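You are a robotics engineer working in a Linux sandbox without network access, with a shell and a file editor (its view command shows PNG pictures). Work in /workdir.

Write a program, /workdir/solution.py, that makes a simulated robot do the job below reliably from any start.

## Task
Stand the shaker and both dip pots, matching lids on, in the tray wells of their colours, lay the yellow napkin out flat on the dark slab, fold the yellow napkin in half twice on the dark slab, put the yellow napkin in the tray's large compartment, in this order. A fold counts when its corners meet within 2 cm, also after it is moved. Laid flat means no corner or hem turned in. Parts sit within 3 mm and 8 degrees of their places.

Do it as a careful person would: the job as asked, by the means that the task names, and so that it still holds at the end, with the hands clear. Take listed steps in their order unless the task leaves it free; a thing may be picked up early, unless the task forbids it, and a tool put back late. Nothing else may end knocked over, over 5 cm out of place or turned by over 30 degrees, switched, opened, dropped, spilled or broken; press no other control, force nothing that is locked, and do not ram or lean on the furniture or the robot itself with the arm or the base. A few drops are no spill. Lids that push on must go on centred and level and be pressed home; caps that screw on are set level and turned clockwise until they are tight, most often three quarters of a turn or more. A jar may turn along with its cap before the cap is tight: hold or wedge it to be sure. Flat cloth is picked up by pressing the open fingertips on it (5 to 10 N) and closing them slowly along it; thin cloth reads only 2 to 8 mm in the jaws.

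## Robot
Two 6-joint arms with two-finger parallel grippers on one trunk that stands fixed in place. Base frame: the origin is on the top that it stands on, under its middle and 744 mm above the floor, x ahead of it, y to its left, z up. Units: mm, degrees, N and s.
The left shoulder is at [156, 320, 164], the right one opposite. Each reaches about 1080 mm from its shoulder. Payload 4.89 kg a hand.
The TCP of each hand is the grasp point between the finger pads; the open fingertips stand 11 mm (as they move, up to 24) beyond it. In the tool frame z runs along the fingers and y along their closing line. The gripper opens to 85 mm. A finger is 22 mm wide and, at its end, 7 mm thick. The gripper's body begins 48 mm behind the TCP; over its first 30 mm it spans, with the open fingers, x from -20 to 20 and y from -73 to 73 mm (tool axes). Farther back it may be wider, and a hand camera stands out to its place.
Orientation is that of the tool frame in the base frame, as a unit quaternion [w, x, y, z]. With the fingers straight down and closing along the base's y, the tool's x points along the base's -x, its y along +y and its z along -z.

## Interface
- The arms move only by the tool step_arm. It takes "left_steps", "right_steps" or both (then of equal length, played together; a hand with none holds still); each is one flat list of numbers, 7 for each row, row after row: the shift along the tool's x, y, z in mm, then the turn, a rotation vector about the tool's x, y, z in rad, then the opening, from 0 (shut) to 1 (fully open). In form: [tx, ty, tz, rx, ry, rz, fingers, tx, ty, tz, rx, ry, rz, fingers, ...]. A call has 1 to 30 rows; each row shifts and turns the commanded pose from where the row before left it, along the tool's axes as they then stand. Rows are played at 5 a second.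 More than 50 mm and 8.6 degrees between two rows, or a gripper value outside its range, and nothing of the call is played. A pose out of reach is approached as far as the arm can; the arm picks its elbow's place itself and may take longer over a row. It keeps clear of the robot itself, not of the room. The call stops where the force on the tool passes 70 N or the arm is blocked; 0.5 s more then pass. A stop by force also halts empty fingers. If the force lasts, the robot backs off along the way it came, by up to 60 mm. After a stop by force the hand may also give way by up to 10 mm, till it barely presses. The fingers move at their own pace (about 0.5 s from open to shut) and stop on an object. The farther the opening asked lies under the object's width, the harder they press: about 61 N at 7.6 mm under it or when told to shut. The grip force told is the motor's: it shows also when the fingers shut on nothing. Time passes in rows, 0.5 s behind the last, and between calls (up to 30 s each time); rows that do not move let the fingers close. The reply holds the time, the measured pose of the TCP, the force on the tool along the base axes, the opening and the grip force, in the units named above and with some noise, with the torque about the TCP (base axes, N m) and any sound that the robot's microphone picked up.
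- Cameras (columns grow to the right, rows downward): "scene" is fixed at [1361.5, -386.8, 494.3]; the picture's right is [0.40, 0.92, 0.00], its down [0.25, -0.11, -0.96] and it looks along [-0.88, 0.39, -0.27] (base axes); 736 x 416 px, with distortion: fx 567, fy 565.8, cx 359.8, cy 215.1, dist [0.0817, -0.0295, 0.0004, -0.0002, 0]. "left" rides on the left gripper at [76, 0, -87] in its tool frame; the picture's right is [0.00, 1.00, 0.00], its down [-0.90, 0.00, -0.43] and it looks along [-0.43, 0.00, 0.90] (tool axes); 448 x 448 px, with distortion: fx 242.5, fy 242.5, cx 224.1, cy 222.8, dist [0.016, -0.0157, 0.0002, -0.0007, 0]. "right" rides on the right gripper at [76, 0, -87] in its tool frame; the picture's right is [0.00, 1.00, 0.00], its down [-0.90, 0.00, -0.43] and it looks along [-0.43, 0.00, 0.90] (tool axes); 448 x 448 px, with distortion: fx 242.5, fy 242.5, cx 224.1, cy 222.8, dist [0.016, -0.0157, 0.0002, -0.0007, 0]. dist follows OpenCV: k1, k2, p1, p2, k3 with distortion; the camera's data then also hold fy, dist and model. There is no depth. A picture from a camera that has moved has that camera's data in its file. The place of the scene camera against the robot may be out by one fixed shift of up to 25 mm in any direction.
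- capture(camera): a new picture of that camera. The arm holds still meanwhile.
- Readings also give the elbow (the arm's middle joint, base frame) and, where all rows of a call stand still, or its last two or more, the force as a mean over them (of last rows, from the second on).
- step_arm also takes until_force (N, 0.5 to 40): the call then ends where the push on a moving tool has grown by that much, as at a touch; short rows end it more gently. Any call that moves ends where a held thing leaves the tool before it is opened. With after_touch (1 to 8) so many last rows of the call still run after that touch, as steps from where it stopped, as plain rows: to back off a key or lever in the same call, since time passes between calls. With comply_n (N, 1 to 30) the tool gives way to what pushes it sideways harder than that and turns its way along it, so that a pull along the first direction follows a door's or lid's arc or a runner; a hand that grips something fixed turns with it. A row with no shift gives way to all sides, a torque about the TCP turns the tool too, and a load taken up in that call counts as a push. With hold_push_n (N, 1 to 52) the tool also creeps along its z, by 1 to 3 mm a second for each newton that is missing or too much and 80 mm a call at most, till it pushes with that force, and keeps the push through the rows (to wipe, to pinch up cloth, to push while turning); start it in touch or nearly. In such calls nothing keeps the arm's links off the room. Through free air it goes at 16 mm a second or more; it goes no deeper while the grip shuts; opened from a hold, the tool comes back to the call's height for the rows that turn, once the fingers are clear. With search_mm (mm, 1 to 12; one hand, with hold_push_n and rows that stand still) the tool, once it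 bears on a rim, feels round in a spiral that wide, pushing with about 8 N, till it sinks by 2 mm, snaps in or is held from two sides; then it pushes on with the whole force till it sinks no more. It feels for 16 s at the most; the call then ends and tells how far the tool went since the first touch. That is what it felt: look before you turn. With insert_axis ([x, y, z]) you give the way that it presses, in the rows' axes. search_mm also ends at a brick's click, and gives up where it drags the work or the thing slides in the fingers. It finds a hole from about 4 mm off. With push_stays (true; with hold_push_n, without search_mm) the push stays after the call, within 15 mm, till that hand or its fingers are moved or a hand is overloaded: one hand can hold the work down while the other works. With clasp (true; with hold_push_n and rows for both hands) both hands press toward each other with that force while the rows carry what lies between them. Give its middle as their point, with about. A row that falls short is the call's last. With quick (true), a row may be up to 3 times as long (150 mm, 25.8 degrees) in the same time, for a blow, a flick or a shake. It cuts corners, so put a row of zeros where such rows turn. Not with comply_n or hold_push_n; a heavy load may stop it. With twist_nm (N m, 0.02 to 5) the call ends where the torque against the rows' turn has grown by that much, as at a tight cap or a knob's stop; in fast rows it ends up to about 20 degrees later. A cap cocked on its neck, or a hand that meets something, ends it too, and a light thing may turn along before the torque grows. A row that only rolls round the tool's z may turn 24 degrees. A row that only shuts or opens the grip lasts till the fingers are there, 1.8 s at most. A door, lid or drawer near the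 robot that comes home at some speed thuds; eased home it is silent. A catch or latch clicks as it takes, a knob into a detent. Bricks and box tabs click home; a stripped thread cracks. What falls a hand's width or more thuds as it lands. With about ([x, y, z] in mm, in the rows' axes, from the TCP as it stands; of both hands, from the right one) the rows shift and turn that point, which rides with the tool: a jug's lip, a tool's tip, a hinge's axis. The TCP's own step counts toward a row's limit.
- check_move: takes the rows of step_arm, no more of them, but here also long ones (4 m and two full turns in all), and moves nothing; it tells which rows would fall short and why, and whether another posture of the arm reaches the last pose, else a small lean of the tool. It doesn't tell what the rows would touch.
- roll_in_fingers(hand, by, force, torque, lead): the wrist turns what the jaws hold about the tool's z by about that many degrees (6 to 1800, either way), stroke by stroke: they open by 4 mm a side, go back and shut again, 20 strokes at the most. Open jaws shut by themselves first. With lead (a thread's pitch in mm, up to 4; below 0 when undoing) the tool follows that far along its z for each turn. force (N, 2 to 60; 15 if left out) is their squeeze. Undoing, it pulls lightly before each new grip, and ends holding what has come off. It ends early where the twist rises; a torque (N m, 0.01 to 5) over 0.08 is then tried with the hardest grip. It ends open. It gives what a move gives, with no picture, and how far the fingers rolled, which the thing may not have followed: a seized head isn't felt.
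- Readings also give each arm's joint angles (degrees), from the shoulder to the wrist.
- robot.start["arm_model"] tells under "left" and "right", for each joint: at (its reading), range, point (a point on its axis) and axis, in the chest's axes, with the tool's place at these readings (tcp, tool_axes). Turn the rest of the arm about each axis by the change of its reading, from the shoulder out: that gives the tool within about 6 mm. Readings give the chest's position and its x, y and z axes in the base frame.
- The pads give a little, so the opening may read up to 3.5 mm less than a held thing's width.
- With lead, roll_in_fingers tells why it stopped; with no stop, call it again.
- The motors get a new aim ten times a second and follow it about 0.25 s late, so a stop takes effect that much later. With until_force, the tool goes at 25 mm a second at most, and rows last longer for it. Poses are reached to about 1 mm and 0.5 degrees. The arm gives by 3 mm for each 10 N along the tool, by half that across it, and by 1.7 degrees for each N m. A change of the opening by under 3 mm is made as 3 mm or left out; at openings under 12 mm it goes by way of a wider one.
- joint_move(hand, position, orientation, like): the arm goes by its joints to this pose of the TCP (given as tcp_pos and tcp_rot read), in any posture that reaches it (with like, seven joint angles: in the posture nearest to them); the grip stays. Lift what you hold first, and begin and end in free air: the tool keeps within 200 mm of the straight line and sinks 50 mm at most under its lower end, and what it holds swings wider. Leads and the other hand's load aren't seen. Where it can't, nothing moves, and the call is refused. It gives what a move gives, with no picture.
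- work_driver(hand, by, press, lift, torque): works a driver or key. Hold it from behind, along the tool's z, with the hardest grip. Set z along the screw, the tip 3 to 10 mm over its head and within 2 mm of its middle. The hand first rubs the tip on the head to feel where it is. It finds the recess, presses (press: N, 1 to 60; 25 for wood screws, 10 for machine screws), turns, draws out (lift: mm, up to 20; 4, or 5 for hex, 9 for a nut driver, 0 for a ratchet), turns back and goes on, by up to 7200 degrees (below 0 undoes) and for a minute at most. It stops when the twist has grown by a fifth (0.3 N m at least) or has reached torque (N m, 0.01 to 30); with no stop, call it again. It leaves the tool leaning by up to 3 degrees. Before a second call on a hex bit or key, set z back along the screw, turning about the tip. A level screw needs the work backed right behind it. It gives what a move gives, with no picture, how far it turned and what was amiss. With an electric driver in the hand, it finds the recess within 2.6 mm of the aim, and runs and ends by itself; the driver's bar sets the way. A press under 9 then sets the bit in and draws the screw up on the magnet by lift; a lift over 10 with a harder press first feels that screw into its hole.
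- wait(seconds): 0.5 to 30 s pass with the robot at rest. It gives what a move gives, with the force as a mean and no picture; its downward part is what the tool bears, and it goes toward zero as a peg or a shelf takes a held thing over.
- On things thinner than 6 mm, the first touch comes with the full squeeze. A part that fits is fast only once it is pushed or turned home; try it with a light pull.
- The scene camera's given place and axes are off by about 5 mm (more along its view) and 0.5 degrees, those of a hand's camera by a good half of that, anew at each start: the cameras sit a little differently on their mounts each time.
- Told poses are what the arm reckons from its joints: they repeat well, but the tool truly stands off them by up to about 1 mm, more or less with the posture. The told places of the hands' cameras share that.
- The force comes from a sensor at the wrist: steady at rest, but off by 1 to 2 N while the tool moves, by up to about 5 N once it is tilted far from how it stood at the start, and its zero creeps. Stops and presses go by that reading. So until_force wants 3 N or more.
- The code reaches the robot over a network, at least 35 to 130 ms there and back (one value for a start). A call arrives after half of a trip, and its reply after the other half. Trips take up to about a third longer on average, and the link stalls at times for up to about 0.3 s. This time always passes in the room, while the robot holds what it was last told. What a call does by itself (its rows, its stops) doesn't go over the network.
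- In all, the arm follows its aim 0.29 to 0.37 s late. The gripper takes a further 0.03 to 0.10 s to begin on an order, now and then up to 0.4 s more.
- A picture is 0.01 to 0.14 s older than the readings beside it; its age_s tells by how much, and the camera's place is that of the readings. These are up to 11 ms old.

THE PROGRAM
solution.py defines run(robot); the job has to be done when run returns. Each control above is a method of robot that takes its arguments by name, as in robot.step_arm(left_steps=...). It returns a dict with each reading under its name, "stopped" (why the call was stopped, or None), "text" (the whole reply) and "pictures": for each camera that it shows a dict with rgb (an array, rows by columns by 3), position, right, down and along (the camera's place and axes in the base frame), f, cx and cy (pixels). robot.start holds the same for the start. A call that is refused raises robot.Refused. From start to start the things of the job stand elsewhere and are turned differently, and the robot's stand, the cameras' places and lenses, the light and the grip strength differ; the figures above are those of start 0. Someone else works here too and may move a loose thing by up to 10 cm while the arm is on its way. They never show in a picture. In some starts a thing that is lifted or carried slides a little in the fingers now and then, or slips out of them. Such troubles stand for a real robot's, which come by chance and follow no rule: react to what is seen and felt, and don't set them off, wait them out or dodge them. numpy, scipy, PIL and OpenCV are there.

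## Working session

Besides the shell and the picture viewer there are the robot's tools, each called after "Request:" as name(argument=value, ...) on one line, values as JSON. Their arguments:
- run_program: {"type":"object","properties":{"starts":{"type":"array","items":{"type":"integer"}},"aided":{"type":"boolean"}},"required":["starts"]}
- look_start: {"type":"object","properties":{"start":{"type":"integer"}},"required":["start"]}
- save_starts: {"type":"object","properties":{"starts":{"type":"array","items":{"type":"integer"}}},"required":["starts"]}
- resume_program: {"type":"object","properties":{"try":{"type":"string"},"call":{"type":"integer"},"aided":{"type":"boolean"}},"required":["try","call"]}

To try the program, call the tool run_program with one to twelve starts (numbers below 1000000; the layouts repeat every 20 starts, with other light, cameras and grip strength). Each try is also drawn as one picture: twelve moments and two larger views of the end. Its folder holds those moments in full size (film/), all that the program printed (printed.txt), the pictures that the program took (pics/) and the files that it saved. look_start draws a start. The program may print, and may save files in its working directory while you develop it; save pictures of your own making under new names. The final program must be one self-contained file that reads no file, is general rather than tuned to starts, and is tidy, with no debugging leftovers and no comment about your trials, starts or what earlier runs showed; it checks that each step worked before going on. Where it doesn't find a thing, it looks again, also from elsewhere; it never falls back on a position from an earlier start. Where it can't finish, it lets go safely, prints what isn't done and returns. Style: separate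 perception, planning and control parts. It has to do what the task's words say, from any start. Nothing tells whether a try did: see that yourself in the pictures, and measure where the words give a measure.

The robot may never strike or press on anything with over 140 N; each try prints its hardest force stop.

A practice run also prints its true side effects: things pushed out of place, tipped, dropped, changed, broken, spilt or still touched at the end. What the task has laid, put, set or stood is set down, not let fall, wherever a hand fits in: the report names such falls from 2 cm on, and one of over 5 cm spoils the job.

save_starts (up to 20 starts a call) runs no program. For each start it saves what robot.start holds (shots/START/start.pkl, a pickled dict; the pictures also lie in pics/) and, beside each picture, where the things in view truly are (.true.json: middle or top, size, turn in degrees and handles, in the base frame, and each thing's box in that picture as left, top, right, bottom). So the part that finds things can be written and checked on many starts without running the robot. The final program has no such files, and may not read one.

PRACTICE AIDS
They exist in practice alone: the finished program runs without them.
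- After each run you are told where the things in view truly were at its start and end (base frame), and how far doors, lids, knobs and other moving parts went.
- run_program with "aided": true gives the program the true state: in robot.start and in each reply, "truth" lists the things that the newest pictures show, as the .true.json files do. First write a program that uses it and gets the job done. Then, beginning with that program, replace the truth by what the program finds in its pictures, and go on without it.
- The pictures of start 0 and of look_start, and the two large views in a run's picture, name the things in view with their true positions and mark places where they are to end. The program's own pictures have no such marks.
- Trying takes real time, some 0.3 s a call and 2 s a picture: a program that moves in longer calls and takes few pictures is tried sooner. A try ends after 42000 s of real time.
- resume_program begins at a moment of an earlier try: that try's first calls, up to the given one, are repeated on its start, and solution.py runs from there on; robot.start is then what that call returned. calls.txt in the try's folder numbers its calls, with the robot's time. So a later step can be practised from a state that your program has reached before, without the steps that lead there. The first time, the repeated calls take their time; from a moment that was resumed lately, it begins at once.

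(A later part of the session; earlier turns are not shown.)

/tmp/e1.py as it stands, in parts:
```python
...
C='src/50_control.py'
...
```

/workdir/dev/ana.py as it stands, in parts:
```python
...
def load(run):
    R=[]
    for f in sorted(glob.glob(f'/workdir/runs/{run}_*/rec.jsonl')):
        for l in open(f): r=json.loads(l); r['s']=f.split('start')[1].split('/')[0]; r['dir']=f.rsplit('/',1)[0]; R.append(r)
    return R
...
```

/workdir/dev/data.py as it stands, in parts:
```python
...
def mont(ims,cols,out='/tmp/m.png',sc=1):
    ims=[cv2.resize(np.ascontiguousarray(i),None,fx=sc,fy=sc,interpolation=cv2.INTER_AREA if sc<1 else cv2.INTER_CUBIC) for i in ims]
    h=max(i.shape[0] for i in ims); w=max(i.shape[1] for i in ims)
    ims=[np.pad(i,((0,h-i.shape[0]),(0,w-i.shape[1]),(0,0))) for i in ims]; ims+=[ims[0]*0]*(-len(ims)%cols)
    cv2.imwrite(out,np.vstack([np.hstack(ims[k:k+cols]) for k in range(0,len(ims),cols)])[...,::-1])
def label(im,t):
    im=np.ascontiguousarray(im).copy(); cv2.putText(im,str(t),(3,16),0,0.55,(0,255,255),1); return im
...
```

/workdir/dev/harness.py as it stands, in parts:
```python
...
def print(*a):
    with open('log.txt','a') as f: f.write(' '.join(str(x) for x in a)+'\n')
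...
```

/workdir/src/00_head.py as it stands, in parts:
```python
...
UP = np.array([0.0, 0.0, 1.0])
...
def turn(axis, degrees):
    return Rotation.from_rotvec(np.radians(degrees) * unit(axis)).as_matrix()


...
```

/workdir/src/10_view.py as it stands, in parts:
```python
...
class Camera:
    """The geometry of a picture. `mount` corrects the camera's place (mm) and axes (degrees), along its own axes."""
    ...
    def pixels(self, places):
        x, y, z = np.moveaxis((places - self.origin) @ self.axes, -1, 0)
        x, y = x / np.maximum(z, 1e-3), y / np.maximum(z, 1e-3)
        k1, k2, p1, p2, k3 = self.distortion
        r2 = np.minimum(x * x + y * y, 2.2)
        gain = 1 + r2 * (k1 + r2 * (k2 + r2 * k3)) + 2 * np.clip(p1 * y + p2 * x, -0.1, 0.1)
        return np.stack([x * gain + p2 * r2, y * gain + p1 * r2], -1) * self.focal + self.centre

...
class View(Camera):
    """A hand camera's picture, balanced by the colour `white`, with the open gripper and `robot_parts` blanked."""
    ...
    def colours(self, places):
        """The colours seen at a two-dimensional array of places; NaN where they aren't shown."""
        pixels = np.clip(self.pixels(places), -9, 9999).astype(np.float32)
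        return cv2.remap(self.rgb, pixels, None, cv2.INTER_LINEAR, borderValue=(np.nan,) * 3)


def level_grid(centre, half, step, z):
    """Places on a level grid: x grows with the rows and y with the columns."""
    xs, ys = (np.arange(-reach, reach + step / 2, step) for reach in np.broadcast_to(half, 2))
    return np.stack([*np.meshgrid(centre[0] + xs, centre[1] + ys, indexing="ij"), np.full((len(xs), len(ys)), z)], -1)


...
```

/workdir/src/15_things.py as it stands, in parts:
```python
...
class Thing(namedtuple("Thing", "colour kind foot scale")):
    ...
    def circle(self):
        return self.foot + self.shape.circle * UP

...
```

Request:
run_program(starts=[2160,2181,2202,2223,2244,2265,2286,2307,2335,2356,2378,2399])

```text
start 2160: the program ran to its end; ended at 2250 s after 1037 calls; force stops 0; side effects: none; picture: runs/038_start2160/film.png
truly, at the start (base frame, mm): bamboo tasting tray middle [371.0, 497.0, 5.0], turned -59.0 degrees; salsa pot middle [-82.0, -144.0, 16.0], turned 50.0 degrees; salsa pot lid middle [80.0, -99.0, 8.0], turned -134.0 degrees; guacamole pot middle [105.0, -299.0, 16.0], turned -128.0 degrees; guacamole pot lid middle [194.0, -242.0, 8.0], turned -53.0 degrees; pepper shaker middle [-87.0, 60.0, 24.0], turned -142.0 degrees; yellow napkin middle [242.0, 128.0, 1.0], its own corners [[304.0, 209.0, -3.0], [441.0, 174.0, -4.0], [328.0, 133.0, -2.0], [105.0, 13.0, -3.0]], 43% lying open; dark slab top [222.0, 125.0, -4.0], turned -122.0 degrees; tray's large compartment top [335.0, 476.0, 1.0], turned -59.0 degrees
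truly, at the end (base frame, mm): bamboo tasting tray middle [380.0, 510.0, 5.0], turned -59.0 degrees; salsa pot middle [436.0, 631.0, 21.0], turned 20.0 degrees; salsa pot lid middle [436.0, 630.0, 47.0], turned -144.0 degrees; guacamole pot middle [512.0, 505.0, 21.0], turned 82.0 degrees; guacamole pot lid middle [512.0, 504.0, 47.0], turned 87.0 degrees; pepper shaker middle [475.0, 568.0, 30.0], turned 54.0 degrees; yellow napkin middle [261.0, 97.0, 1.0], its own corners [[464.0, 162.0, -4.0], [195.0, 290.0, -1.0], [146.0, 6.0, -1.0], [313.0, -60.0, -4.0]], 81% lying open; dark slab top [222.0, 125.0, -4.0], turned -122.0 degrees; tray's large compartment top [344.0, 488.0, 1.0], turned -59.0 degrees
grey shaker: no arm reaches both it and its place
grey shaker: no arm reaches both it and its place
put ('grey', 'shaker') left 0 -0.6 1.6 False
put ('red', 'pot') left 30 -0.1 2.5 False
put ('green', 'pot') left 45 0.6 1.7 False
put ('red', 'lid') left 15 -1.6 0.6 True
put ('green', 'lid') left 0 -1.4 1.8 True
Not done: napkin laid out flat; napkin folded once; napkin folded twice; napkin in the tray.

start 2181: the program ran to its end; ended at 568 s after 344 calls; force stops 0; side effects: tt shaker broken; picture: runs/038_start2181/film.png
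truly, at the start (base frame, mm): bamboo tasting tray middle [312.0, 471.0, 7.0], turned -170.0 degrees; salsa pot middle [359.0, -258.0, 18.0], turned -30.0 degrees; salsa pot lid middle [431.0, -149.0, 10.0], turned -138.0 degrees; guacamole pot middle [449.0, -337.0, 18.0], turned 132.0 degrees; guacamole pot lid middle [229.0, -128.0, 10.0], turned 9.0 degrees; pepper shaker middle [187.0, -247.0, 27.0], turned 53.0 degrees; yellow napkin middle [213.0, 129.0, 2.0], its own corners [[220.0, 231.0, -2.0], [353.0, 276.0, -3.0], [281.0, 181.0, 0.0], [160.0, -44.0, -3.0]], 43% lying open; dark slab top [284.0, 98.0, -3.0], turned -92.0 degrees; tray's large compartment top [304.0, 514.0, 3.0], turned -170.0 degrees
truly, at the end (base frame, mm): bamboo tasting tray middle [313.0, 470.0, 7.0], turned -170.0 degrees; salsa pot middle [408.0, 371.0, 24.0], turned -174.0 degrees; salsa pot lid middle [409.0, 370.0, 51.0], turned -67.0 degrees; guacamole pot middle [259.0, 344.0, 24.0], turned -68.0 degrees; guacamole pot lid middle [259.0, 344.0, 51.0], turned -176.0 degrees; yellow napkin middle [212.0, 128.0, 3.0], its own corners [[219.0, 230.0, -2.0], [354.0, 273.0, -2.0], [280.0, 181.0, 0.0], [164.0, -41.0, -2.0]], 43% lying open; dark slab top [284.0, 98.0, -3.0], turned -92.0 degrees; tray's large compartment top [305.0, 514.0, 3.0], turned -170.0 degrees
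grey shaker: a move stopped in row 11 (right hand): the held thing left the tool; the commanded pose is now the measured one
grey shaker: the fingers didn't get round it
grey shaker: the fingers didn't get round it
grey shaker: the fingers didn't get round it
grey shaker: the fingers didn't get round it
nudge 4.7 4.6
nudge 4.7 4.4
nudge 4.7 4.8
nudge 4.7 4.6
nudge 4.7 4.6
nudge 4.7 4.9
nudge 4.7 4.6
put ('red', 'pot') right 0 4.6 0.8 False
put ('green', 'pot') right 0 0.5 0.6 False
put ('red', 'lid') left 0 -0.6 1.2 True
nudge 5.5 6.0
nudge 5.5 -1.1
put ('green', 'lid') right 0 -1.1 1.6 True
Not done: grey shaker in its place; napkin laid out flat; napkin folded once; napkin folded twice; napkin in the tray.

start 2202: the program ran to its end; ended at 727 s after 340 calls; force stops 0; side effects: none; picture: runs/038_start2202/film.png
truly, at the start (base frame, mm): bamboo tasting tray middle [295.0, 448.0, 7.0], turned 180.0 degrees; salsa pot middle [378.0, -238.0, 18.0], turned -100.0 degrees; salsa pot lid middle [160.0, -249.0, 11.0], turned -72.0 degrees; guacamole pot middle [115.0, -133.0, 18.0], turned -111.0 degrees; guacamole pot lid middle [216.0, -370.0, 11.0], turned 45.0 degrees; pepper shaker middle [18.0, -190.0, 26.0], turned 72.0 degrees; yellow napkin middle [248.0, 85.0, 4.0], its own corners [[270.0, 184.0, -1.0], [409.0, 209.0, -1.0], [324.0, 126.0, 1.0], [172.0, -79.0, -1.0]], 43% lying open; dark slab top [269.0, 64.0, -2.0], turned -101.0 degrees; tray's large compartment top [296.0, 490.0, 4.0], turned 180.0 degrees
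truly, at the end (base frame, mm): bamboo tasting tray middle [295.0, 448.0, 7.0], turned 180.0 degrees; salsa pot middle [368.0, 337.0, 23.0], turned 0.0 degrees; salsa pot lid middle [369.0, 337.0, 49.0], turned -152.0 degrees; guacamole pot middle [222.0, 339.0, 23.0], turned 78.0 degrees; guacamole pot lid middle [221.0, 340.0, 49.0], turned -65.0 degrees; pepper shaker middle [295.0, 338.0, 32.0], turned 151.0 degrees; yellow napkin middle [298.0, 491.0, 8.0], its own corners [[375.0, 418.0, 10.0], [372.0, 414.0, 17.0], [368.0, 410.0, 4.0], [365.0, 408.0, 5.0]], 26% lying open; dark slab top [269.0, 64.0, -2.0], turned -101.0 degrees; tray's large compartment top [296.0, 490.0, 4.0], turned 180.0 degrees
put ('grey', 'shaker') right 15 -0.9 0.6 False
put ('red', 'pot') left 0 0.3 0.4 False
put ('green', 'pot') right 0 -0.8 0.2 False
put ('red', 'lid') left 30 -1.0 0.9 True
put ('green', 'lid') left 30 -2.3 3.3 True
Done.

start 2223: the program ran to its end; ended at 845 s after 413 calls; force stops 0; side effects: none; picture: runs/038_start2223/film.png
truly, at the start (base frame, mm): bamboo tasting tray middle [333.0, 426.0, 7.0], turned 80.0 degrees; salsa pot middle [157.0, -191.0, 18.0], turned -175.0 degrees; salsa pot lid middle [303.0, -176.0, 10.0], turned 78.0 degrees; guacamole pot middle [440.0, -232.0, 18.0], turned -1.0 degrees; guacamole pot lid middle [411.0, -432.0, 10.0], turned 34.0 degrees; pepper shaker middle [313.0, -323.0, 28.0], turned 124.0 degrees; yellow napkin middle [249.0, 75.0, 1.0], its own corners [[246.0, 177.0, -3.0], [375.0, 234.0, -4.0], [313.0, 133.0, -1.0], [217.0, -102.0, -3.0]], 44% lying open; dark slab top [300.0, 54.0, -4.0], turned -93.0 degrees; tray's large compartment top [380.0, 419.0, 2.0], turned 80.0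 degrees
truly, at the end (base frame, mm): bamboo tasting tray middle [331.0, 426.0, 7.0], turned 81.0 degrees; salsa pot middle [194.0, 365.0, 25.0], turned 153.0 degrees; salsa pot lid middle [194.0, 364.0, 54.0], turned 49.0 degrees; guacamole pot middle [221.0, 526.0, 25.0], turned 9.0 degrees; guacamole pot lid middle [220.0, 525.0, 54.0], turned -140.0 degrees; pepper shaker middle [208.0, 447.0, 34.0], turned 70.0 degrees; yellow napkin middle [368.0, 421.0, 5.0], its own corners [[460.0, 478.0, 3.0], [454.0, 487.0, 5.0], [454.0, 481.0, 8.0], [459.0, 479.0, 3.0]], 26% lying open; dark slab top [300.0, 54.0, -4.0], turned -93.0 degrees; tray's large compartment top [377.0, 418.0, 2.0], turned 81.0 degrees
grey shaker: the fingers didn't get round it
nudge 16.0 17.7
nudge 16.0 10.7
put ('grey', 'shaker') left 45 10.7 1.8 False
nudge 2.2 2.1
nudge 2.2 2.1
nudge 2.2 2.1
nudge 2.2 1.9
nudge 2.2 1.8
nudge 2.2 1.8
nudge 2.2 2.0
put ('red', 'pot') right 45 2.0 0.9 False
nudge 2.7 2.4
nudge 2.7 3.2
nudge 2.7 2.5
nudge 2.7 3.2
nudge 2.7 2.5
nudge 2.7 2.8
nudge 2.7 2.2
put ('green', 'pot') left 15 2.2 1.2 False
nudge 3.6 3.5
nudge 3.6 3.7
nudge 3.6 4.3
nudge 3.6 3.9
nudge 3.6 3.6
nudge 3.6 3.6
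nudge 3.6 3.6
put ('red', 'lid') right 45 3.6 0.4 True
put ('green', 'lid') left 15 1.1 1.1 True
Done.

start 2244: the program ran to its end; ended at 700 s after 328 calls; force stops 0; side effects: none; picture: runs/038_start2244/film.png
truly, at the start (base frame, mm): bamboo tasting tray middle [379.0, 457.0, 5.0], turned 152.0 degrees; salsa pot middle [67.0, -159.0, 17.0], turned -101.0 degrees; salsa pot lid middle [173.0, -348.0, 9.0], turned -137.0 degrees; guacamole pot middle [434.0, -200.0, 17.0], turned -57.0 degrees; guacamole pot lid middle [344.0, -374.0, 9.0], turned 150.0 degrees; pepper shaker middle [221.0, -188.0, 26.0], turned -128.0 degrees; yellow napkin middle [263.0, 79.0, 1.0], its own corners [[279.0, 180.0, -4.0], [415.0, 213.0, -4.0], [336.0, 127.0, -2.0], [199.0, -89.0, -4.0]], 43% lying open; dark slab top [307.0, 65.0, -5.0], turned -96.0 degrees; tray's large compartment top [400.0, 498.0, 1.0], turned 152.0 degrees
truly, at the end (base frame, mm): bamboo tasting tray middle [378.0, 456.0, 5.0], turned 152.0 degrees; salsa pot middle [392.0, 310.0, 23.0], turned 119.0 degrees; salsa pot lid middle [392.0, 309.0, 51.0], turned 153.0 degrees; guacamole pot middle [251.0, 385.0, 23.0], turned -107.0 degrees; guacamole pot lid middle [251.0, 384.0, 51.0], turned 99.0 degrees; pepper shaker middle [322.0, 347.0, 32.0], turned 121.0 degrees; yellow napkin middle [400.0, 501.0, 5.0], its own corners [[505.0, 536.0, 6.0], [502.0, 533.0, 14.0], [504.0, 530.0, 2.0], [505.0, 529.0, 3.0]], 26% lying open; dark slab top [307.0, 65.0, -5.0], turned -96.0 degrees; tray's large compartment top [400.0, 497.0, 1.0], turned 152.0 degrees
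put ('grey', 'shaker') right 0 0.6 3.2 False
put ('red', 'pot') right 15 -0.7 2.2 False
put ('green', 'pot') right 0 0.4 2.0 False
put ('red', 'lid') left 45 -2.5 0.4 True
put ('green', 'lid') right 15 -1.7 0.6 True
Done.

start 2265: the program ran to its end; ended at 476 s after 271 calls; force stops 0; side effects: none; picture: runs/038_start2265/film.png
truly, at the start (base frame, mm): bamboo tasting tray middle [463.0, 421.0, 4.0], turned 165.0 degrees; salsa pot middle [7.0, -131.0, 16.0], turned -96.0 degrees; salsa pot lid middle [220.0, -428.0, 8.0], turned 159.0 degrees; guacamole pot middle [333.0, -334.0, 16.0], turned -44.0 degrees; guacamole pot lid middle [149.0, -209.0, 8.0], turned 102.0 degrees; pepper shaker middle [407.0, -251.0, 25.0], turned 47.0 degrees; yellow napkin middle [297.0, 37.0, -1.0], its own corners [[315.0, 137.0, -5.0], [452.0, 169.0, -6.0], [372.0, 81.0, -4.0], [227.0, -129.0, -5.0]], 43% lying open; dark slab top [318.0, 7.0, -6.0], turned -100.0 degrees; tray's large compartment top [475.0, 466.0, 0.0], turned 165.0 degrees
truly, at the end (base frame, mm): bamboo tasting tray middle [462.0, 421.0, 4.0], turned 165.0 degrees; salsa pot middle [508.0, 284.0, 22.0], turned 164.0 degrees; salsa pot lid middle [537.0, 239.0, 28.0], turned -19.0 degrees; guacamole pot middle [354.0, 323.0, 22.0], turned -115.0 degrees; guacamole pot lid middle [353.0, 323.0, 50.0], turned -108.0 degrees; pepper shaker middle [432.0, 303.0, 31.0], turned -19.0 degrees; yellow napkin middle [297.0, 37.0, -1.0], its own corners [[315.0, 137.0, -5.0], [452.0, 169.0, -6.0], [372.0, 81.0, -4.0], [227.0, -129.0, -5.0]], 43% lying open; dark slab top [318.0, 7.0, -6.0], turned -100.0 degrees; tray's large compartment top [474.0, 465.0, 0.0], turned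 165.0 degrees
grey shaker: the fingers didn't get round it
nudge 5.6 0.4
put ('grey', 'shaker') right 0 0.4 2.2 False
put ('red', 'pot') right 0 0.3 0.9 False
put ('green', 'pot') right 0 0.3 1.2 False
red lid: a move stopped in row 17 (right hand): the held thing left the tool; the commanded pose is now the measured one
red lid: it isn't to be seen
red lid: it isn't to be seen
red lid: it isn't to be seen
red lid: it isn't to be seen
put ('green', 'lid') right 15 -1.6 0.2 True
Not done: red lid in its place; napkin laid out flat; napkin folded once; napkin folded twice; napkin in the tray.

start 2286: the program ran to its end; ended at 636 s after 392 calls; force stops 0; side effects: tt shaker broken; pressed on island top with the arm or base; picture: runs/038_start2286/film.png
truly, at the start (base frame, mm): bamboo tasting tray middle [334.0, 441.0, -1.0], turned 90.0 degrees; salsa pot middle [436.0, -158.0, 10.0], turned 157.0 degrees; salsa pot lid middle [182.0, -325.0, 3.0], turned -112.0 degrees; guacamole pot middle [258.0, -238.0, 10.0], turned -60.0 degrees; guacamole pot lid middle [206.0, -137.0, 3.0], turned 31.0 degrees; pepper shaker middle [453.0, -391.0, 18.0], turned 62.0 degrees; yellow napkin middle [376.0, 109.0, -4.0], its own corners [[390.0, 211.0, -9.0], [526.0, 248.0, -9.0], [449.0, 157.0, -7.0], [314.0, -60.0, -8.0]], 43% lying open; dark slab top [340.0, 89.0, -10.0], turned -96.0 degrees; tray's large compartment top [375.0, 441.0, -4.0], turned 90.0 degrees
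truly, at the end (base frame, mm): bamboo tasting tray middle [334.0, 441.0, -1.0], turned 90.0 degrees; salsa pot middle [224.0, 370.0, 15.0], turned 118.0 degrees; salsa pot lid middle [223.0, 370.0, 41.0], turned 168.0 degrees; guacamole pot middle [224.0, 514.0, 15.0], turned -131.0 degrees; guacamole pot lid middle [223.0, 514.0, 41.0], turned -59.0 degrees; yellow napkin middle [376.0, 109.0, -4.0], its own corners [[390.0, 211.0, -9.0], [526.0, 248.0, -9.0], [449.0, 157.0, -7.0], [314.0, -60.0, -8.0]], 43% lying open; dark slab top [340.0, 89.0, -10.0], turned -96.0 degrees; tray's large compartment top [375.0, 441.0, -4.0], turned 90.0 degrees
grey shaker: a move stopped in row 3 (right hand): the held thing left the tool; the commanded pose is now the measured one
grey shaker: the grey shaker isn't where it should be
grey shaker: the grey shaker isn't where it should be
grey shaker: the grey shaker isn't where it should be
grey shaker: the grey shaker isn't where it should be
red pot: the fingers didn't get round it
red pot: a move stopped in row 15 (right hand): the arm was blocked (upper arm on something outside); the commanded pose is now the measured one
put ('red', 'pot') right 0 0.5 0.2 False
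put ('green', 'pot') right 30 0.7 0.4 False
put ('red', 'lid') right 45 -1.2 1.7 True
put ('green', 'lid') right 30 -1.3 2.1 True
Not done: grey shaker in its place; napkin laid out flat; napkin folded once; napkin folded twice; napkin in the tray.

start 2307: the program ran to its end; ended at 756 s after 355 calls; force stops 0; side effects: none; picture: runs/038_start2307/film.png
truly, at the start (base frame, mm): bamboo tasting tray middle [310.0, 315.0, 2.0], turned 177.0 degrees; salsa pot middle [309.0, -326.0, 13.0], turned 110.0 degrees; salsa pot lid middle [560.0, -298.0, 5.0], turned -119.0 degrees; guacamole pot middle [473.0, -299.0, 13.0], turned 88.0 degrees; guacamole pot lid middle [182.0, -310.0, 5.0], turned -81.0 degrees; pepper shaker middle [450.0, -438.0, 21.0], turned -66.0 degrees; yellow napkin middle [313.0, -40.0, -2.0], its own corners [[306.0, 61.0, -7.0], [433.0, 124.0, -7.0], [375.0, 20.0, -5.0], [283.0, -219.0, -6.0]], 44% lying open; dark slab top [324.0, -70.0, -8.0], turned -88.0 degrees; tray's large compartment top [313.0, 358.0, -2.0], turned 177.0 degrees; wooden rolling pin middle [91.0, -920.0, 171.0], turned -80.0 degrees
truly, at the end (base frame, mm): bamboo tasting tray middle [310.0, 315.0, 2.0], turned 177.0 degrees; salsa pot middle [378.0, 195.0, 18.0], turned 80.0 degrees; salsa pot lid middle [377.0, 194.0, 45.0], turned 22.0 degrees; guacamole pot middle [229.0, 205.0, 18.0], turned -12.0 degrees; guacamole pot lid middle [227.0, 206.0, 45.0], turned 169.0 degrees; pepper shaker middle [304.0, 200.0, 27.0], turned -146.0 degrees; yellow napkin middle [309.0, 355.0, 1.0], its own corners [[226.0, 283.0, 0.0], [228.0, 279.0, -2.0], [233.0, 281.0, 6.0], [230.0, 281.0, 3.0]], 26% lying open; dark slab top [324.0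, -70.0, -8.0], turned -88.0 degrees; tray's large compartment top [313.0, 358.0, -2.0], turned 177.0 degrees
put ('grey', 'shaker') right 0 0.4 1.5 False
put ('red', 'pot') left 0 -0.1 1.0 False
put ('green', 'pot') left 15 0.7 1.0 False
red lid: the fingers didn't get round it
put ('red', 'lid') right 0 -1.7 0.9 True
nudge 4.1 4.2
nudge 4.1 -2.6
put ('green', 'lid') right 30 -2.6 2.3 True
Done.

start 2335: the simulator could not run this start; take another

start 2356: the program ran to its end; ended at 784 s after 378 calls; force stops 1, the hardest at 84 N; side effects: none; picture: runs/038_start2356/film.png
truly, at the start (base frame, mm): bamboo tasting tray middle [216.0, 193.0, 7.0], turned -89.0 degrees; salsa pot middle [224.0, -494.0, 19.0], turned 10.0 degrees; salsa pot lid middle [-4.0, -259.0, 11.0], turned 55.0 degrees; guacamole pot middle [274.0, -637.0, 19.0], turned -171.0 degrees; guacamole pot lid middle [379.0, -445.0, 11.0], turned -37.0 degrees; pepper shaker middle [208.0, -389.0, 28.0], turned -48.0 degrees; yellow napkin middle [255.0, -134.0, 2.0], its own corners [[266.0, -33.0, -2.0], [401.0, 8.0, -3.0], [326.0, -85.0, -1.0], [198.0, -305.0, -2.0]], 43% lying open; dark slab top [261.0, -138.0, -3.0], turned -93.0 degrees; tray's large compartment top [169.0, 193.0, 3.0], turned -89.0 degrees; wooden rolling pin middle [-54.0, -961.0, 177.0], turned -85.0 degrees
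truly, at the end (base frame, mm): bamboo tasting tray middle [216.0, 193.0, 7.0], turned -89.0 degrees; salsa pot middle [338.0, 276.0, 25.0], turned -70.0 degrees; salsa pot lid middle [338.0, 275.0, 54.0], turned -175.0 degrees; guacamole pot middle [340.0, 113.0, 25.0], turned 179.0 degrees; guacamole pot lid middle [340.0, 112.0, 54.0], turned -18.0 degrees; pepper shaker middle [338.0, 194.0, 34.0], turned -108.0 degrees; yellow napkin middle [166.0, 186.0, 5.0], its own corners [[249.0, 114.0, 6.0], [254.0, 117.0, 6.0], [248.0, 120.0, 3.0], [247.0, 117.0, 7.0]], 27% lying open; dark slab top [261.0, -138.0, -3.0], turned -93.0 degrees; tray's large compartment top [169.0, 192.0, 3.0], turned -89.0 degrees
put ('grey', 'shaker') right 45 -0.1 2.8 False
nudge 6.2 7.4
nudge 6.2 5.2
nudge 6.2 6.7
nudge 6.2 0.7
put ('red', 'pot') right 30 0.7 0.6 False
put ('green', 'pot') right 0 0.6 1.0 False
put ('red', 'lid') left 15 -2.5 0.8 True
put ('green', 'lid') right 0 -2.3 0.8 True
Done.

start 2378: the program ran to its end; ended at 765 s after 341 calls; force stops 0; side effects: none; picture: runs/038_start2378/film.png
truly, at the start (base frame, mm): bamboo tasting tray middle [356.0, 391.0, 1.0], turned 94.0 degrees; salsa pot middle [228.0, -448.0, 11.0], turned 121.0 degrees; salsa pot lid middle [183.0, -323.0, 4.0], turned 97.0 degrees; guacamole pot middle [460.0, -287.0, 11.0], turned 51.0 degrees; guacamole pot lid middle [235.0, -241.0, 4.0], turned 2.0 degrees; pepper shaker middle [342.0, -363.0, 20.0], turned -177.0 degrees; yellow napkin middle [294.0, 39.0, -4.0], its own corners [[299.0, 141.0, -8.0], [431.0, 189.0, -9.0], [362.0, 92.0, -7.0], [245.0, -135.0, -8.0]], 43% lying open; dark slab top [318.0, 12.0, -9.0], turned -93.0 degrees; tray's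 large compartment top [400.0, 395.0, -3.0], turned 94.0 degrees
truly, at the end (base frame, mm): bamboo tasting tray middle [355.0, 392.0, 1.0], turned 94.0 degrees; salsa pot middle [245.0, 308.0, 17.0], turned 40.0 degrees; salsa pot lid middle [244.0, 309.0, 45.0], turned 17.0 degrees; guacamole pot middle [235.0, 459.0, 17.0], turned 11.0 degrees; guacamole pot lid middle [235.0, 459.0, 45.0], turned -38.0 degrees; pepper shaker middle [240.0, 382.0, 26.0], turned 63.0 degrees; yellow napkin middle [389.0, 392.0, 1.0], its own corners [[320.0, 311.0, -2.0], [319.0, 310.0, -3.0], [322.0, 311.0, 4.0], [311.0, 316.0, 2.0]], 26% lying open; dark slab top [318.0, 12.0, -9.0], turned -93.0 degrees; tray's large compartment top [399.0, 395.0, -3.0], turned 94.0 degrees
put ('grey', 'shaker') right 0 0.7 2.5 False
put ('red', 'pot') right 30 0.6 1.4 False
put ('green', 'pot') right 15 0.5 0.8 False
put ('red', 'lid') right 45 -1.6 3.1 True
put ('green', 'lid') left 30 -1.8 1.3 True
Done.

start 2399: the program ran to its end; ended at 727 s after 359 calls; force stops 0; side effects: none; picture: runs/038_start2399/film.png
truly, at the start (base frame, mm): bamboo tasting tray middle [315.0, 385.0, 0.0], turned 7.0 degrees; salsa pot middle [20.0, -229.0, 10.0], turned -87.0 degrees; salsa pot lid middle [188.0, -298.0, 3.0], turned -177.0 degrees; guacamole pot middle [429.0, -447.0, 10.0], turned -31.0 degrees; guacamole pot lid middle [265.0, -375.0, 3.0], turned 15.0 degrees; pepper shaker middle [335.0, -255.0, 19.0], turned 108.0 degrees; yellow napkin middle [292.0, 9.0, -4.0], its own corners [[291.0, 112.0, -8.0], [421.0, 166.0, -9.0], [357.0, 67.0, -7.0], [250.0, -173.0, -8.0]], 43% lying open; dark slab top [306.0, -3.0, -10.0], turned -96.0 degrees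; tray's large compartment top [321.0, 343.0, -4.0], turned 7.0 degrees
truly, at the end (base frame, mm): bamboo tasting tray middle [315.0, 385.0, 0.0], turned 7.0 degrees; salsa pot middle [229.0, 484.0, 16.0], turned 161.0 degrees; salsa pot lid middle [229.0, 484.0, 42.0], turned 73.0 degrees; guacamole pot middle [373.0, 504.0, 16.0], turned -131.0 degrees; guacamole pot lid middle [372.0, 505.0, 42.0], turned -95.0 degrees; pepper shaker middle [300.0, 495.0, 25.0], turned 30.0 degrees; yellow napkin middle [323.0, 339.0, 0.0], its own corners [[406.0, 267.0, -2.0], [404.0, 270.0, -3.0], [411.0, 273.0, 1.0], [407.0, 271.0, -1.0]], 26% lying open; dark slab top [306.0, -3.0, -10.0], turned -96.0 degrees; tray's large compartment top [321.0, 343.0, -4.0], turned 7.0 degrees
nudge 5.8 5.8
nudge 5.8 5.6
nudge 5.8 5.8
nudge 5.8 5.7
nudge 5.8 5.6
nudge 5.8 5.7
nudge 5.8 5.6
put ('grey', 'shaker') right 15 5.6 1.7 False
nudge 3.1 3.1
nudge 3.1 3.0
nudge 3.1 3.0
nudge 3.1 3.1
nudge 3.1 3.0
nudge 3.1 2.9
nudge 3.1 3.1
put ('red', 'pot') right 30 3.1 1.2 False
put ('green', 'pot') left 15 -0.3 1.3 False
put ('red', 'lid') right 30 -1.5 0.6 True
put ('green', 'lid') right 30 -0.8 2.7 True
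Done.
```

View /workdir/runs/038_start2181/film.png

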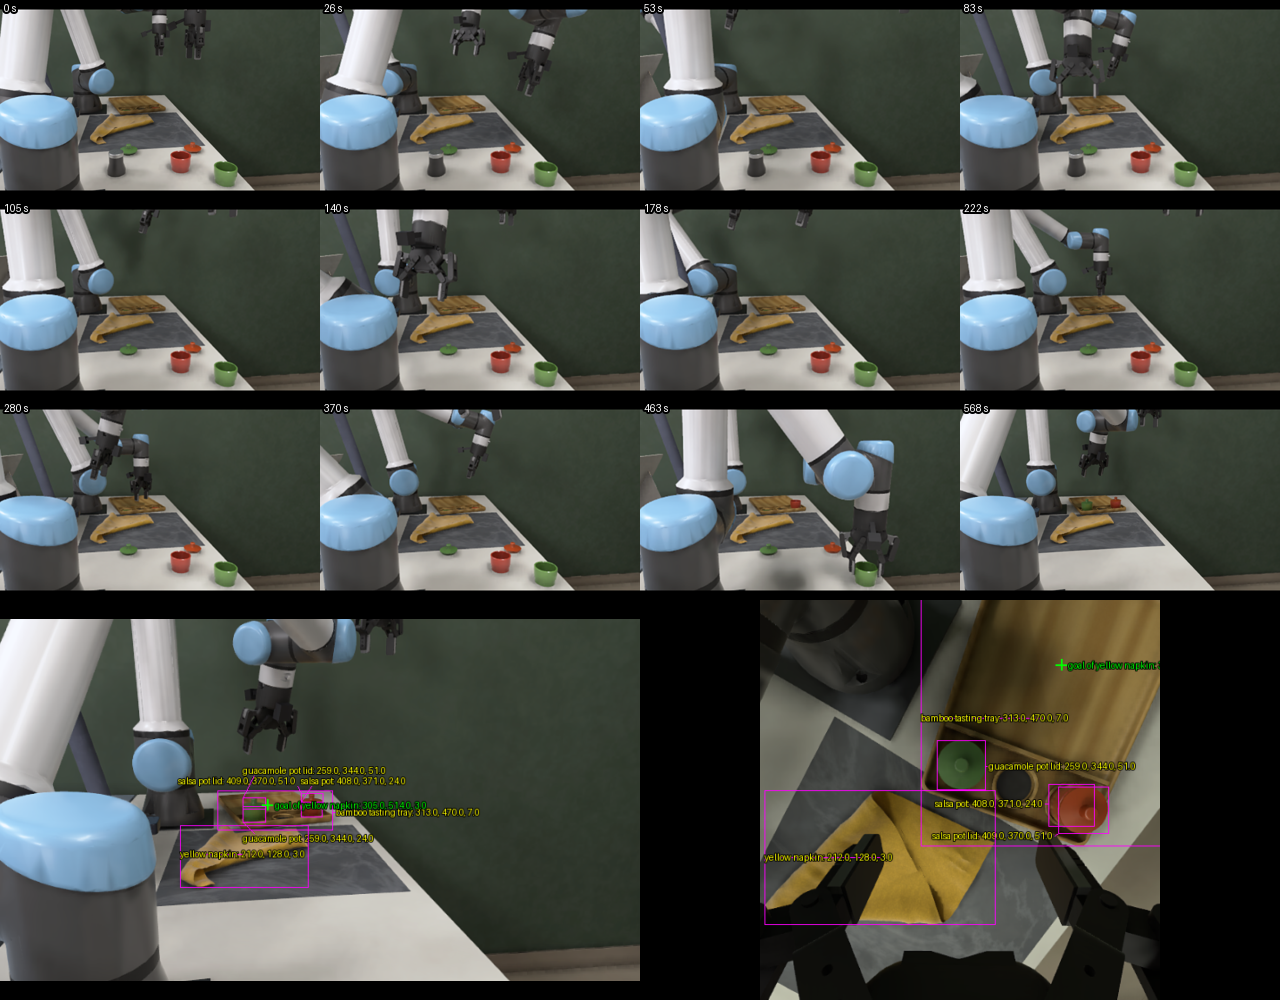

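```bash
cd /workdir; ls runs/038_start2181 runs/038_start2181/film; ls runs/038_start2181/pics | head -4; grep -n "left the tool" runs/038_start*/calls.txt | cut -c1-400; sed -n 45,62p runs/038_start2181/calls.txt | cut -c1-250
```

```text
runs/038_start2181:
calls.txt
film
film.png
pics
printed.txt
solution.py

runs/038_start2181/film:
00_0s.png
01_26s.png
02_53s.png
03_83s.png
04_105s.png
05_140s.png
06_178s.png
07_222s.png
08_280s.png
09_370s.png
10_463s.png
11_568s.png
000_left.json
000_left.png
000_right.json
000_right.png
45 74.8 s capture
46 77.5 s step_arm
47 77.7 s capture
48 80.5 s step_arm
49 80.6 s capture
50 83.1 s step_arm
51 83.2 s check_move
52 83.4 s capture
53 85.3 s step_arm
54 87.2 s step_arm
55 88.5 s step_arm
56 89.7 s step_arm
57 91.4 s step_arm
58 94.2 s step_arm
59 96.8 s step_arm
60 98.2 s step_arm
61 99.5 s step_arm
62 102.3 s step_arm
```

```bash
cd /workdir && ls runs/038_start2181/pics | grep png | sed -n 20,40p | tr '\n' ' '; python3 - <<'E'
import json,glob
for s in ('2181','2286'):
    print(s)
    for f in sorted(glob.glob(f'/workdir/runs/038_start{s}/pics/*.json'))[24:36]:
        j=json.load(open(f)); print(f[-16:],[round(x) for x in j['position']],[round(x,2) for x in j['along']])
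print(j.keys())
E
sed -n 50,64p runs/038_start2286/calls.txt | tr '\n' ';'
```

```text
044_right.png 046_right.png 049_left.png 051_right.png 054_right.png 056_right.png 059_right.png 061_right.png 065_right.png 079_left.png 083_left.png 085_right.png 088_right.png 090_right.png 093_left.png 095_right.png 097_right.png 100_right.png 102_right.png 104_right.png 108_right.png 2181
s/056_right.json [432, -150, 276] [0.03, 0.15, -0.99]
s/059_right.json [230, -131, 276] [0.08, 0.13, -0.99]
s/061_right.json [190, -248, 325] [0.08, 0.13, -0.99]
s/065_right.json [189, -234, 300] [0.04, 0.18, -0.98]
cs/079_left.json [316, 498, 498] [0.14, -0.05, -0.99]
cs/083_left.json [111, 206, 498] [0.15, 0.0, -0.99]
s/085_right.json [313, -52, 497] [-0.07, 0.13, -0.99]
s/088_right.json [95, -244, 498] [-0.02, 0.15, -0.99]
s/090_right.json [319, -358, 498] [0.02, 0.15, -0.99]
cs/093_left.json [330, 362, 288] [0.14, -0.05, -0.99]
s/095_right.json [357, -258, 309] [0.08, 0.13, -0.99]
s/097_right.json [450, -337, 309] [0.07, 0.13, -0.99]
2286
s/059_right.json [182, -325, 270] [0.11, 0.09, -0.99]
s/062_right.json [207, -137, 269] [0.14, -0.05, -0.99]
s/064_right.json [453, -390, 315] [0.14, 0.05, -0.99]
s/068_right.json [452, -391, 291] [0.4, 0.15, -0.9]
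cs/082_left.json [368, 520, 491] [0.11, -0.1, -0.99]
cs/084_left.json [147, 258, 491] [0.15, 0.0, -0.99]
s/086_right.json [319, -46, 491] [0.14, -0.05, -0.99]
s/089_right.json [111, -227, 491] [0.14, 0.06, -0.99]
s/091_right.json [348, -338, 491] [0.07, 0.13, -0.99]
cs/094_left.json [222, 441, 281] [0.14, -0.05, -0.99]
s/096_right.json [437, -157, 299] [0.07, 0.13, -0.99]
s/098_right.json [257, -236, 301] [0.11, 0.09, -0.99]
dict_keys(['position', 'right', 'down', 'along', 'f', 'cx', 'cy', 'fy', 'dist', 'model', 'age_s'])
50 83.8 s step_arm;51 83.9 s capture;52 86.1 s step_arm;53 86.2 s check_move;54 86.3 s capture;55 88.2 s step_arm;56 90.1 s step_arm;57 91.4 s step_arm;58 92.6 s step_arm;59 94.3 s step_arm;60 96.8 s step_arm;61 98.0 s step_arm;62 99.2 s step_arm;63 100.5 s step_arm;64 102.2 s step_arm;
```

View /workdir/runs/038_start2286/film.png

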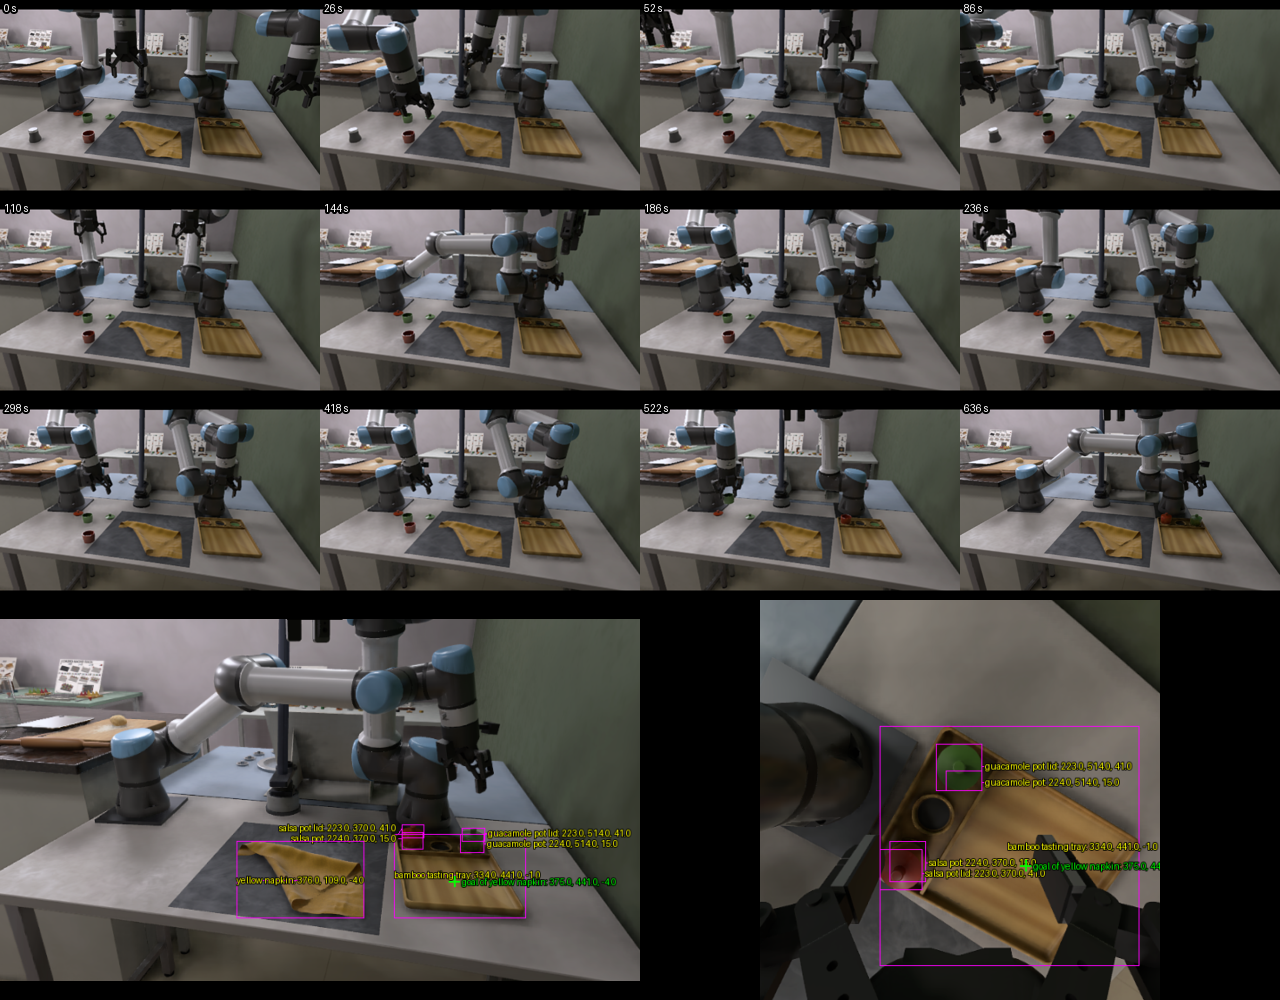

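```bash
cd /workdir && python3 - <<'E'
import glob,re,os
n=0; out=[]
for d in sorted(glob.glob('runs/0*')):
    f=d+'/log.txt'
    if not os.path.exists(f): continue
    L=open(f).read().split('\n')
    if not any(re.match(r"put \(|RIGID",l) for l in L): continue
    n+=1
    for i,l in enumerate(L):
        if re.match(r'(grey|red|green) (shaker|pot|lid): .*(left the tool|slipped)',l):
            j=max(k for k in range(i) if 'left the tool' in L[k] or k==0)
            print(d[5:],l[:12],'|',L[j][:95].strip(),'|',[x[:60] for x in L if x.startswith(('RIGID','left ['))][:2])
print(n)
E
```

```text
021_start302 green pot: a | #85 t150.8 step R [161.7, -117.0, 161.4] F[0.1, -1.0, -0.8] w43.2 g0 stopped in row 5 (right | ['RIGID 3.0/z6/t0 1.2/z6/t0 0.3/z6/t0 1.0/z39/t0 1.4/z39/t0', 'RIGID 2.0/z6/t0 2.0/z6/t0 1.1/z6/t0 1.0/z39/t0 1.0/z39/t0']
022_start331 green pot: a | #111 t201.3 step R [319.8, -337.1, 166.8] F[-0.4, 0.6, 0.0] w44.5 g0 stopped in row 5 (right | ['RIGID 1.1/z6/t0 1.7/z6/t0 710.7/z-8/t79 2.2/z40/t0 81.6/z0/t', 'RIGID 1.1/z6/t0 1.7/z6/t0 710.7/z-8/t79 2.2/z40/t0 81.6/z0/t']
032_start1112 grey shaker: | #84 t145.3 step L [119.1, -189.8, 168.3] F[-0.5, -0.5, -0.3] w25.1 g0 stopped in row 4 (left | ["left [('grey', 'shaker')]", 'RIGID 771.7/z-14/t98 1.0/z6/t0 0.5/z6/t0 1.0/z41/t0 1.0/z41/']
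032_start1112 green lid: a | #326 t528.8 step L [445.7, -105.3, 175.9] F[-0.6, -0.6, -0.1] w5.9 g0 stopped in row 5 (left | ["left [('grey', 'shaker')]", 'RIGID 771.7/z-14/t98 1.0/z6/t0 0.5/z6/t0 1.0/z41/t0 1.0/z41/']
032_start1112 green lid: a | #361 t599.5 step L [486.3, -86.1, 175.6] F[0.0, -0.8, -0.3] w5.3 g0 stopped in row 5 (left ha | ["left [('grey', 'shaker')]", 'RIGID 771.7/z-14/t98 1.0/z6/t0 0.5/z6/t0 1.0/z41/t0 1.0/z41/']
032_start1134 grey shaker: | #51 t81.7 step R [117.3, -151.5, 156.2] F[4.0, -0.1, 0.0] w24.0 g0 stopped in row 6 (right ha | ['left []', 'RIGID 0.7/z6/t0 2.0/z6/t0 0.9/z6/t0 0.0/z39/t0 1.4/z39/t0']
032_start1184 green lid: a | #149 t252.4 step R [399.4, -373.4, 163.1] F[-0.6, 0.4, 0.0] w6.8 g0 stopped in row 5 (right h | ['left []', 'RIGID 1.3/z6/t0 1.3/z6/t0 0.9/z6/t0 1.4/z43/t0 1.0/z43/t0']
033_start1200 grey shaker: | #99 t164.1 step R [-86.7, 65.3, 91.5] F[0.1, -0.6, 1.0] w24.8 g0 stopped in row 2 (right hand | ["left [('grey', 'shaker')]", 'RIGID 737.5/z0/t0 1.3/z5/t0 1.2/z5/t0 1.4/z39/t0 1.0/z39/t0']
033_start1262 green lid: a | #123 t237.4 step L [334.0, 244.2, 157.2] F[0.4, -1.0, -0.7] w4.5 g0 stopped in row 14 (left h | ['left []', 'RIGID 0.5/z6/t0 1.2/z6/t0 0.5/z6/t0 0.0/z39/t0 0.0/z39/t0']
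034_start1441 grey shaker: | #52 t84.6 step R [281.2, -5.9, 239.1] F[-0.9, -0.7, -0.7] w25.6 g0 stopped in row 8 (right ha | ["left [('grey', 'shaker')]", 'RIGID 438.9/z-15/t98 1.6/z6/t0 0.9/z6/t0 1.0/z40/t0 0.0/z40/']
034_start1441 green pot: a | #259 t407.4 step R [475.6, -264.5, 184.3] F[0.0, 0.1, 0.0] w44.0 g0 stopped in row 5 (right h | ["left [('grey', 'shaker')]", 'RIGID 438.9/z-15/t98 1.6/z6/t0 0.9/z6/t0 1.0/z40/t0 0.0/z40/']
034_start1576 red lid: a m | #109 t224.3 step L [330.7, 23.9, 212.7] F[-1.0, -1.7, -0.8] w5.9 g0 stopped in row 12 (left h | ['left []', 'RIGID 1.7/z6/t0 1.0/z6/t0 2.0/z6/t0 1.0/z43/t0 1.0/z43/t0']
035_start1763 green pot: a | #129 t205.3 step L [444.7, -231.7, 71.1] F[1.1, 0.3, -0.9] w49.9 g0 stopped in row 1 (left ha | ['left []', 'RIGID 1.7/z6/t0 1.7/z6/t0 2.2/z6/t0 0.0/z44/t0 1.0/z44/t0']
037_start2039 green lid: a | #157 t282.1 step R [430.8, 350.5, 176.4] F[-0.1, -0.4, 0.4] w4.3 g0 stopped in row 17 (right | ['left []', 'RIGID 1.6/z6/t0 1.6/z6/t0 2.2/z6/t0 1.0/z39/t0 1.0/z39/t0']
82
```

```bash
cd /workdir && python3 - <<'E'
import sys,json,cv2,numpy as np
sys.path.insert(0,'dev'); from data import *
G=src(); globals().update(G)
ims=[]
for s,(c,yaw) in {'2286':([340,89,-10],-6),'2307':([324,-70,-8],2),'2356':([261,-138,-3],-3)}.items():
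    j=json.load(open(f'runs/038_start{s}/pics/000_scene.json')); im=cv2.imread(f'runs/038_start{s}/pics/000_scene.png')[...,::-1].copy(); C=Camera(j); A=turn(UP,yaw)
    for v in (-630,-700,-770):
        P=np.array([np.array(c)+A@[u,v,155] for u in np.linspace(-700,100,9)]); px=C.pixels(P).astype(int)
        for p in px: cv2.circle(im,tuple(map(int,p)),2,{-630:(255,0,0),-700:(0,255,0),-770:(0,0,255)}[v],-1)
    ims.append(im[:, :400])
mont(ims,3)
E
```

```text
(no output)
```

View /tmp/m.png

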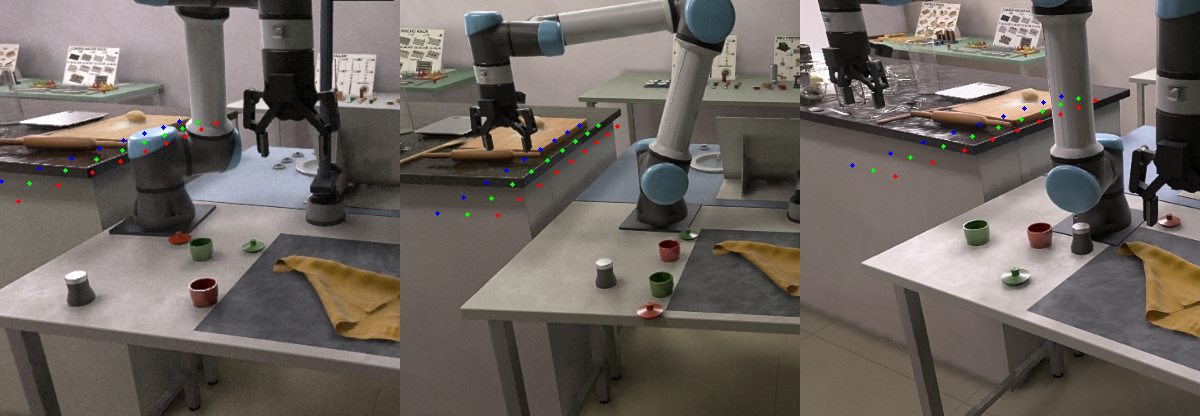

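```bash
cd /workdir && cat > dev/raw.py <<'E'
"""ortho views of an un-aided run's pictures: raw.py DIR a:b cols scale cx cy yaw half"""
import sys,json,glob; sys.path.insert(0,'dev'); from data import *
globals().update(src())
fs=[f for f in sorted(glob.glob(sys.argv[1]+'/pics/*.png'),key=lambda f:int(os.path.basename(f).split('_')[0])) if 'scene' not in f]; print(len(fs))
cx,cy,yaw,half=map(float,sys.argv[5:9]); ims=[]
for f in eval('fs[%s]'%sys.argv[2]):
    j=json.load(open(f[:-3]+'json')); j['rgb']=cv2.imread(f)[...,::-1]; v=View(j); g=level_grid((0,0),half,1/float(sys.argv[4]),0)@turn(UP,yaw).T+[cx,cy,0]
    ims.append(label(np.nan_to_num(v.colours(g)).clip(0,255).astype(np.uint8),os.path.basename(f)[:-4]))
mont(ims,int(sys.argv[3]))
E
python3 dev/raw.py runs/038_start2160 -32: 8 0.25 222 125 -32 330
```

```text
103
```

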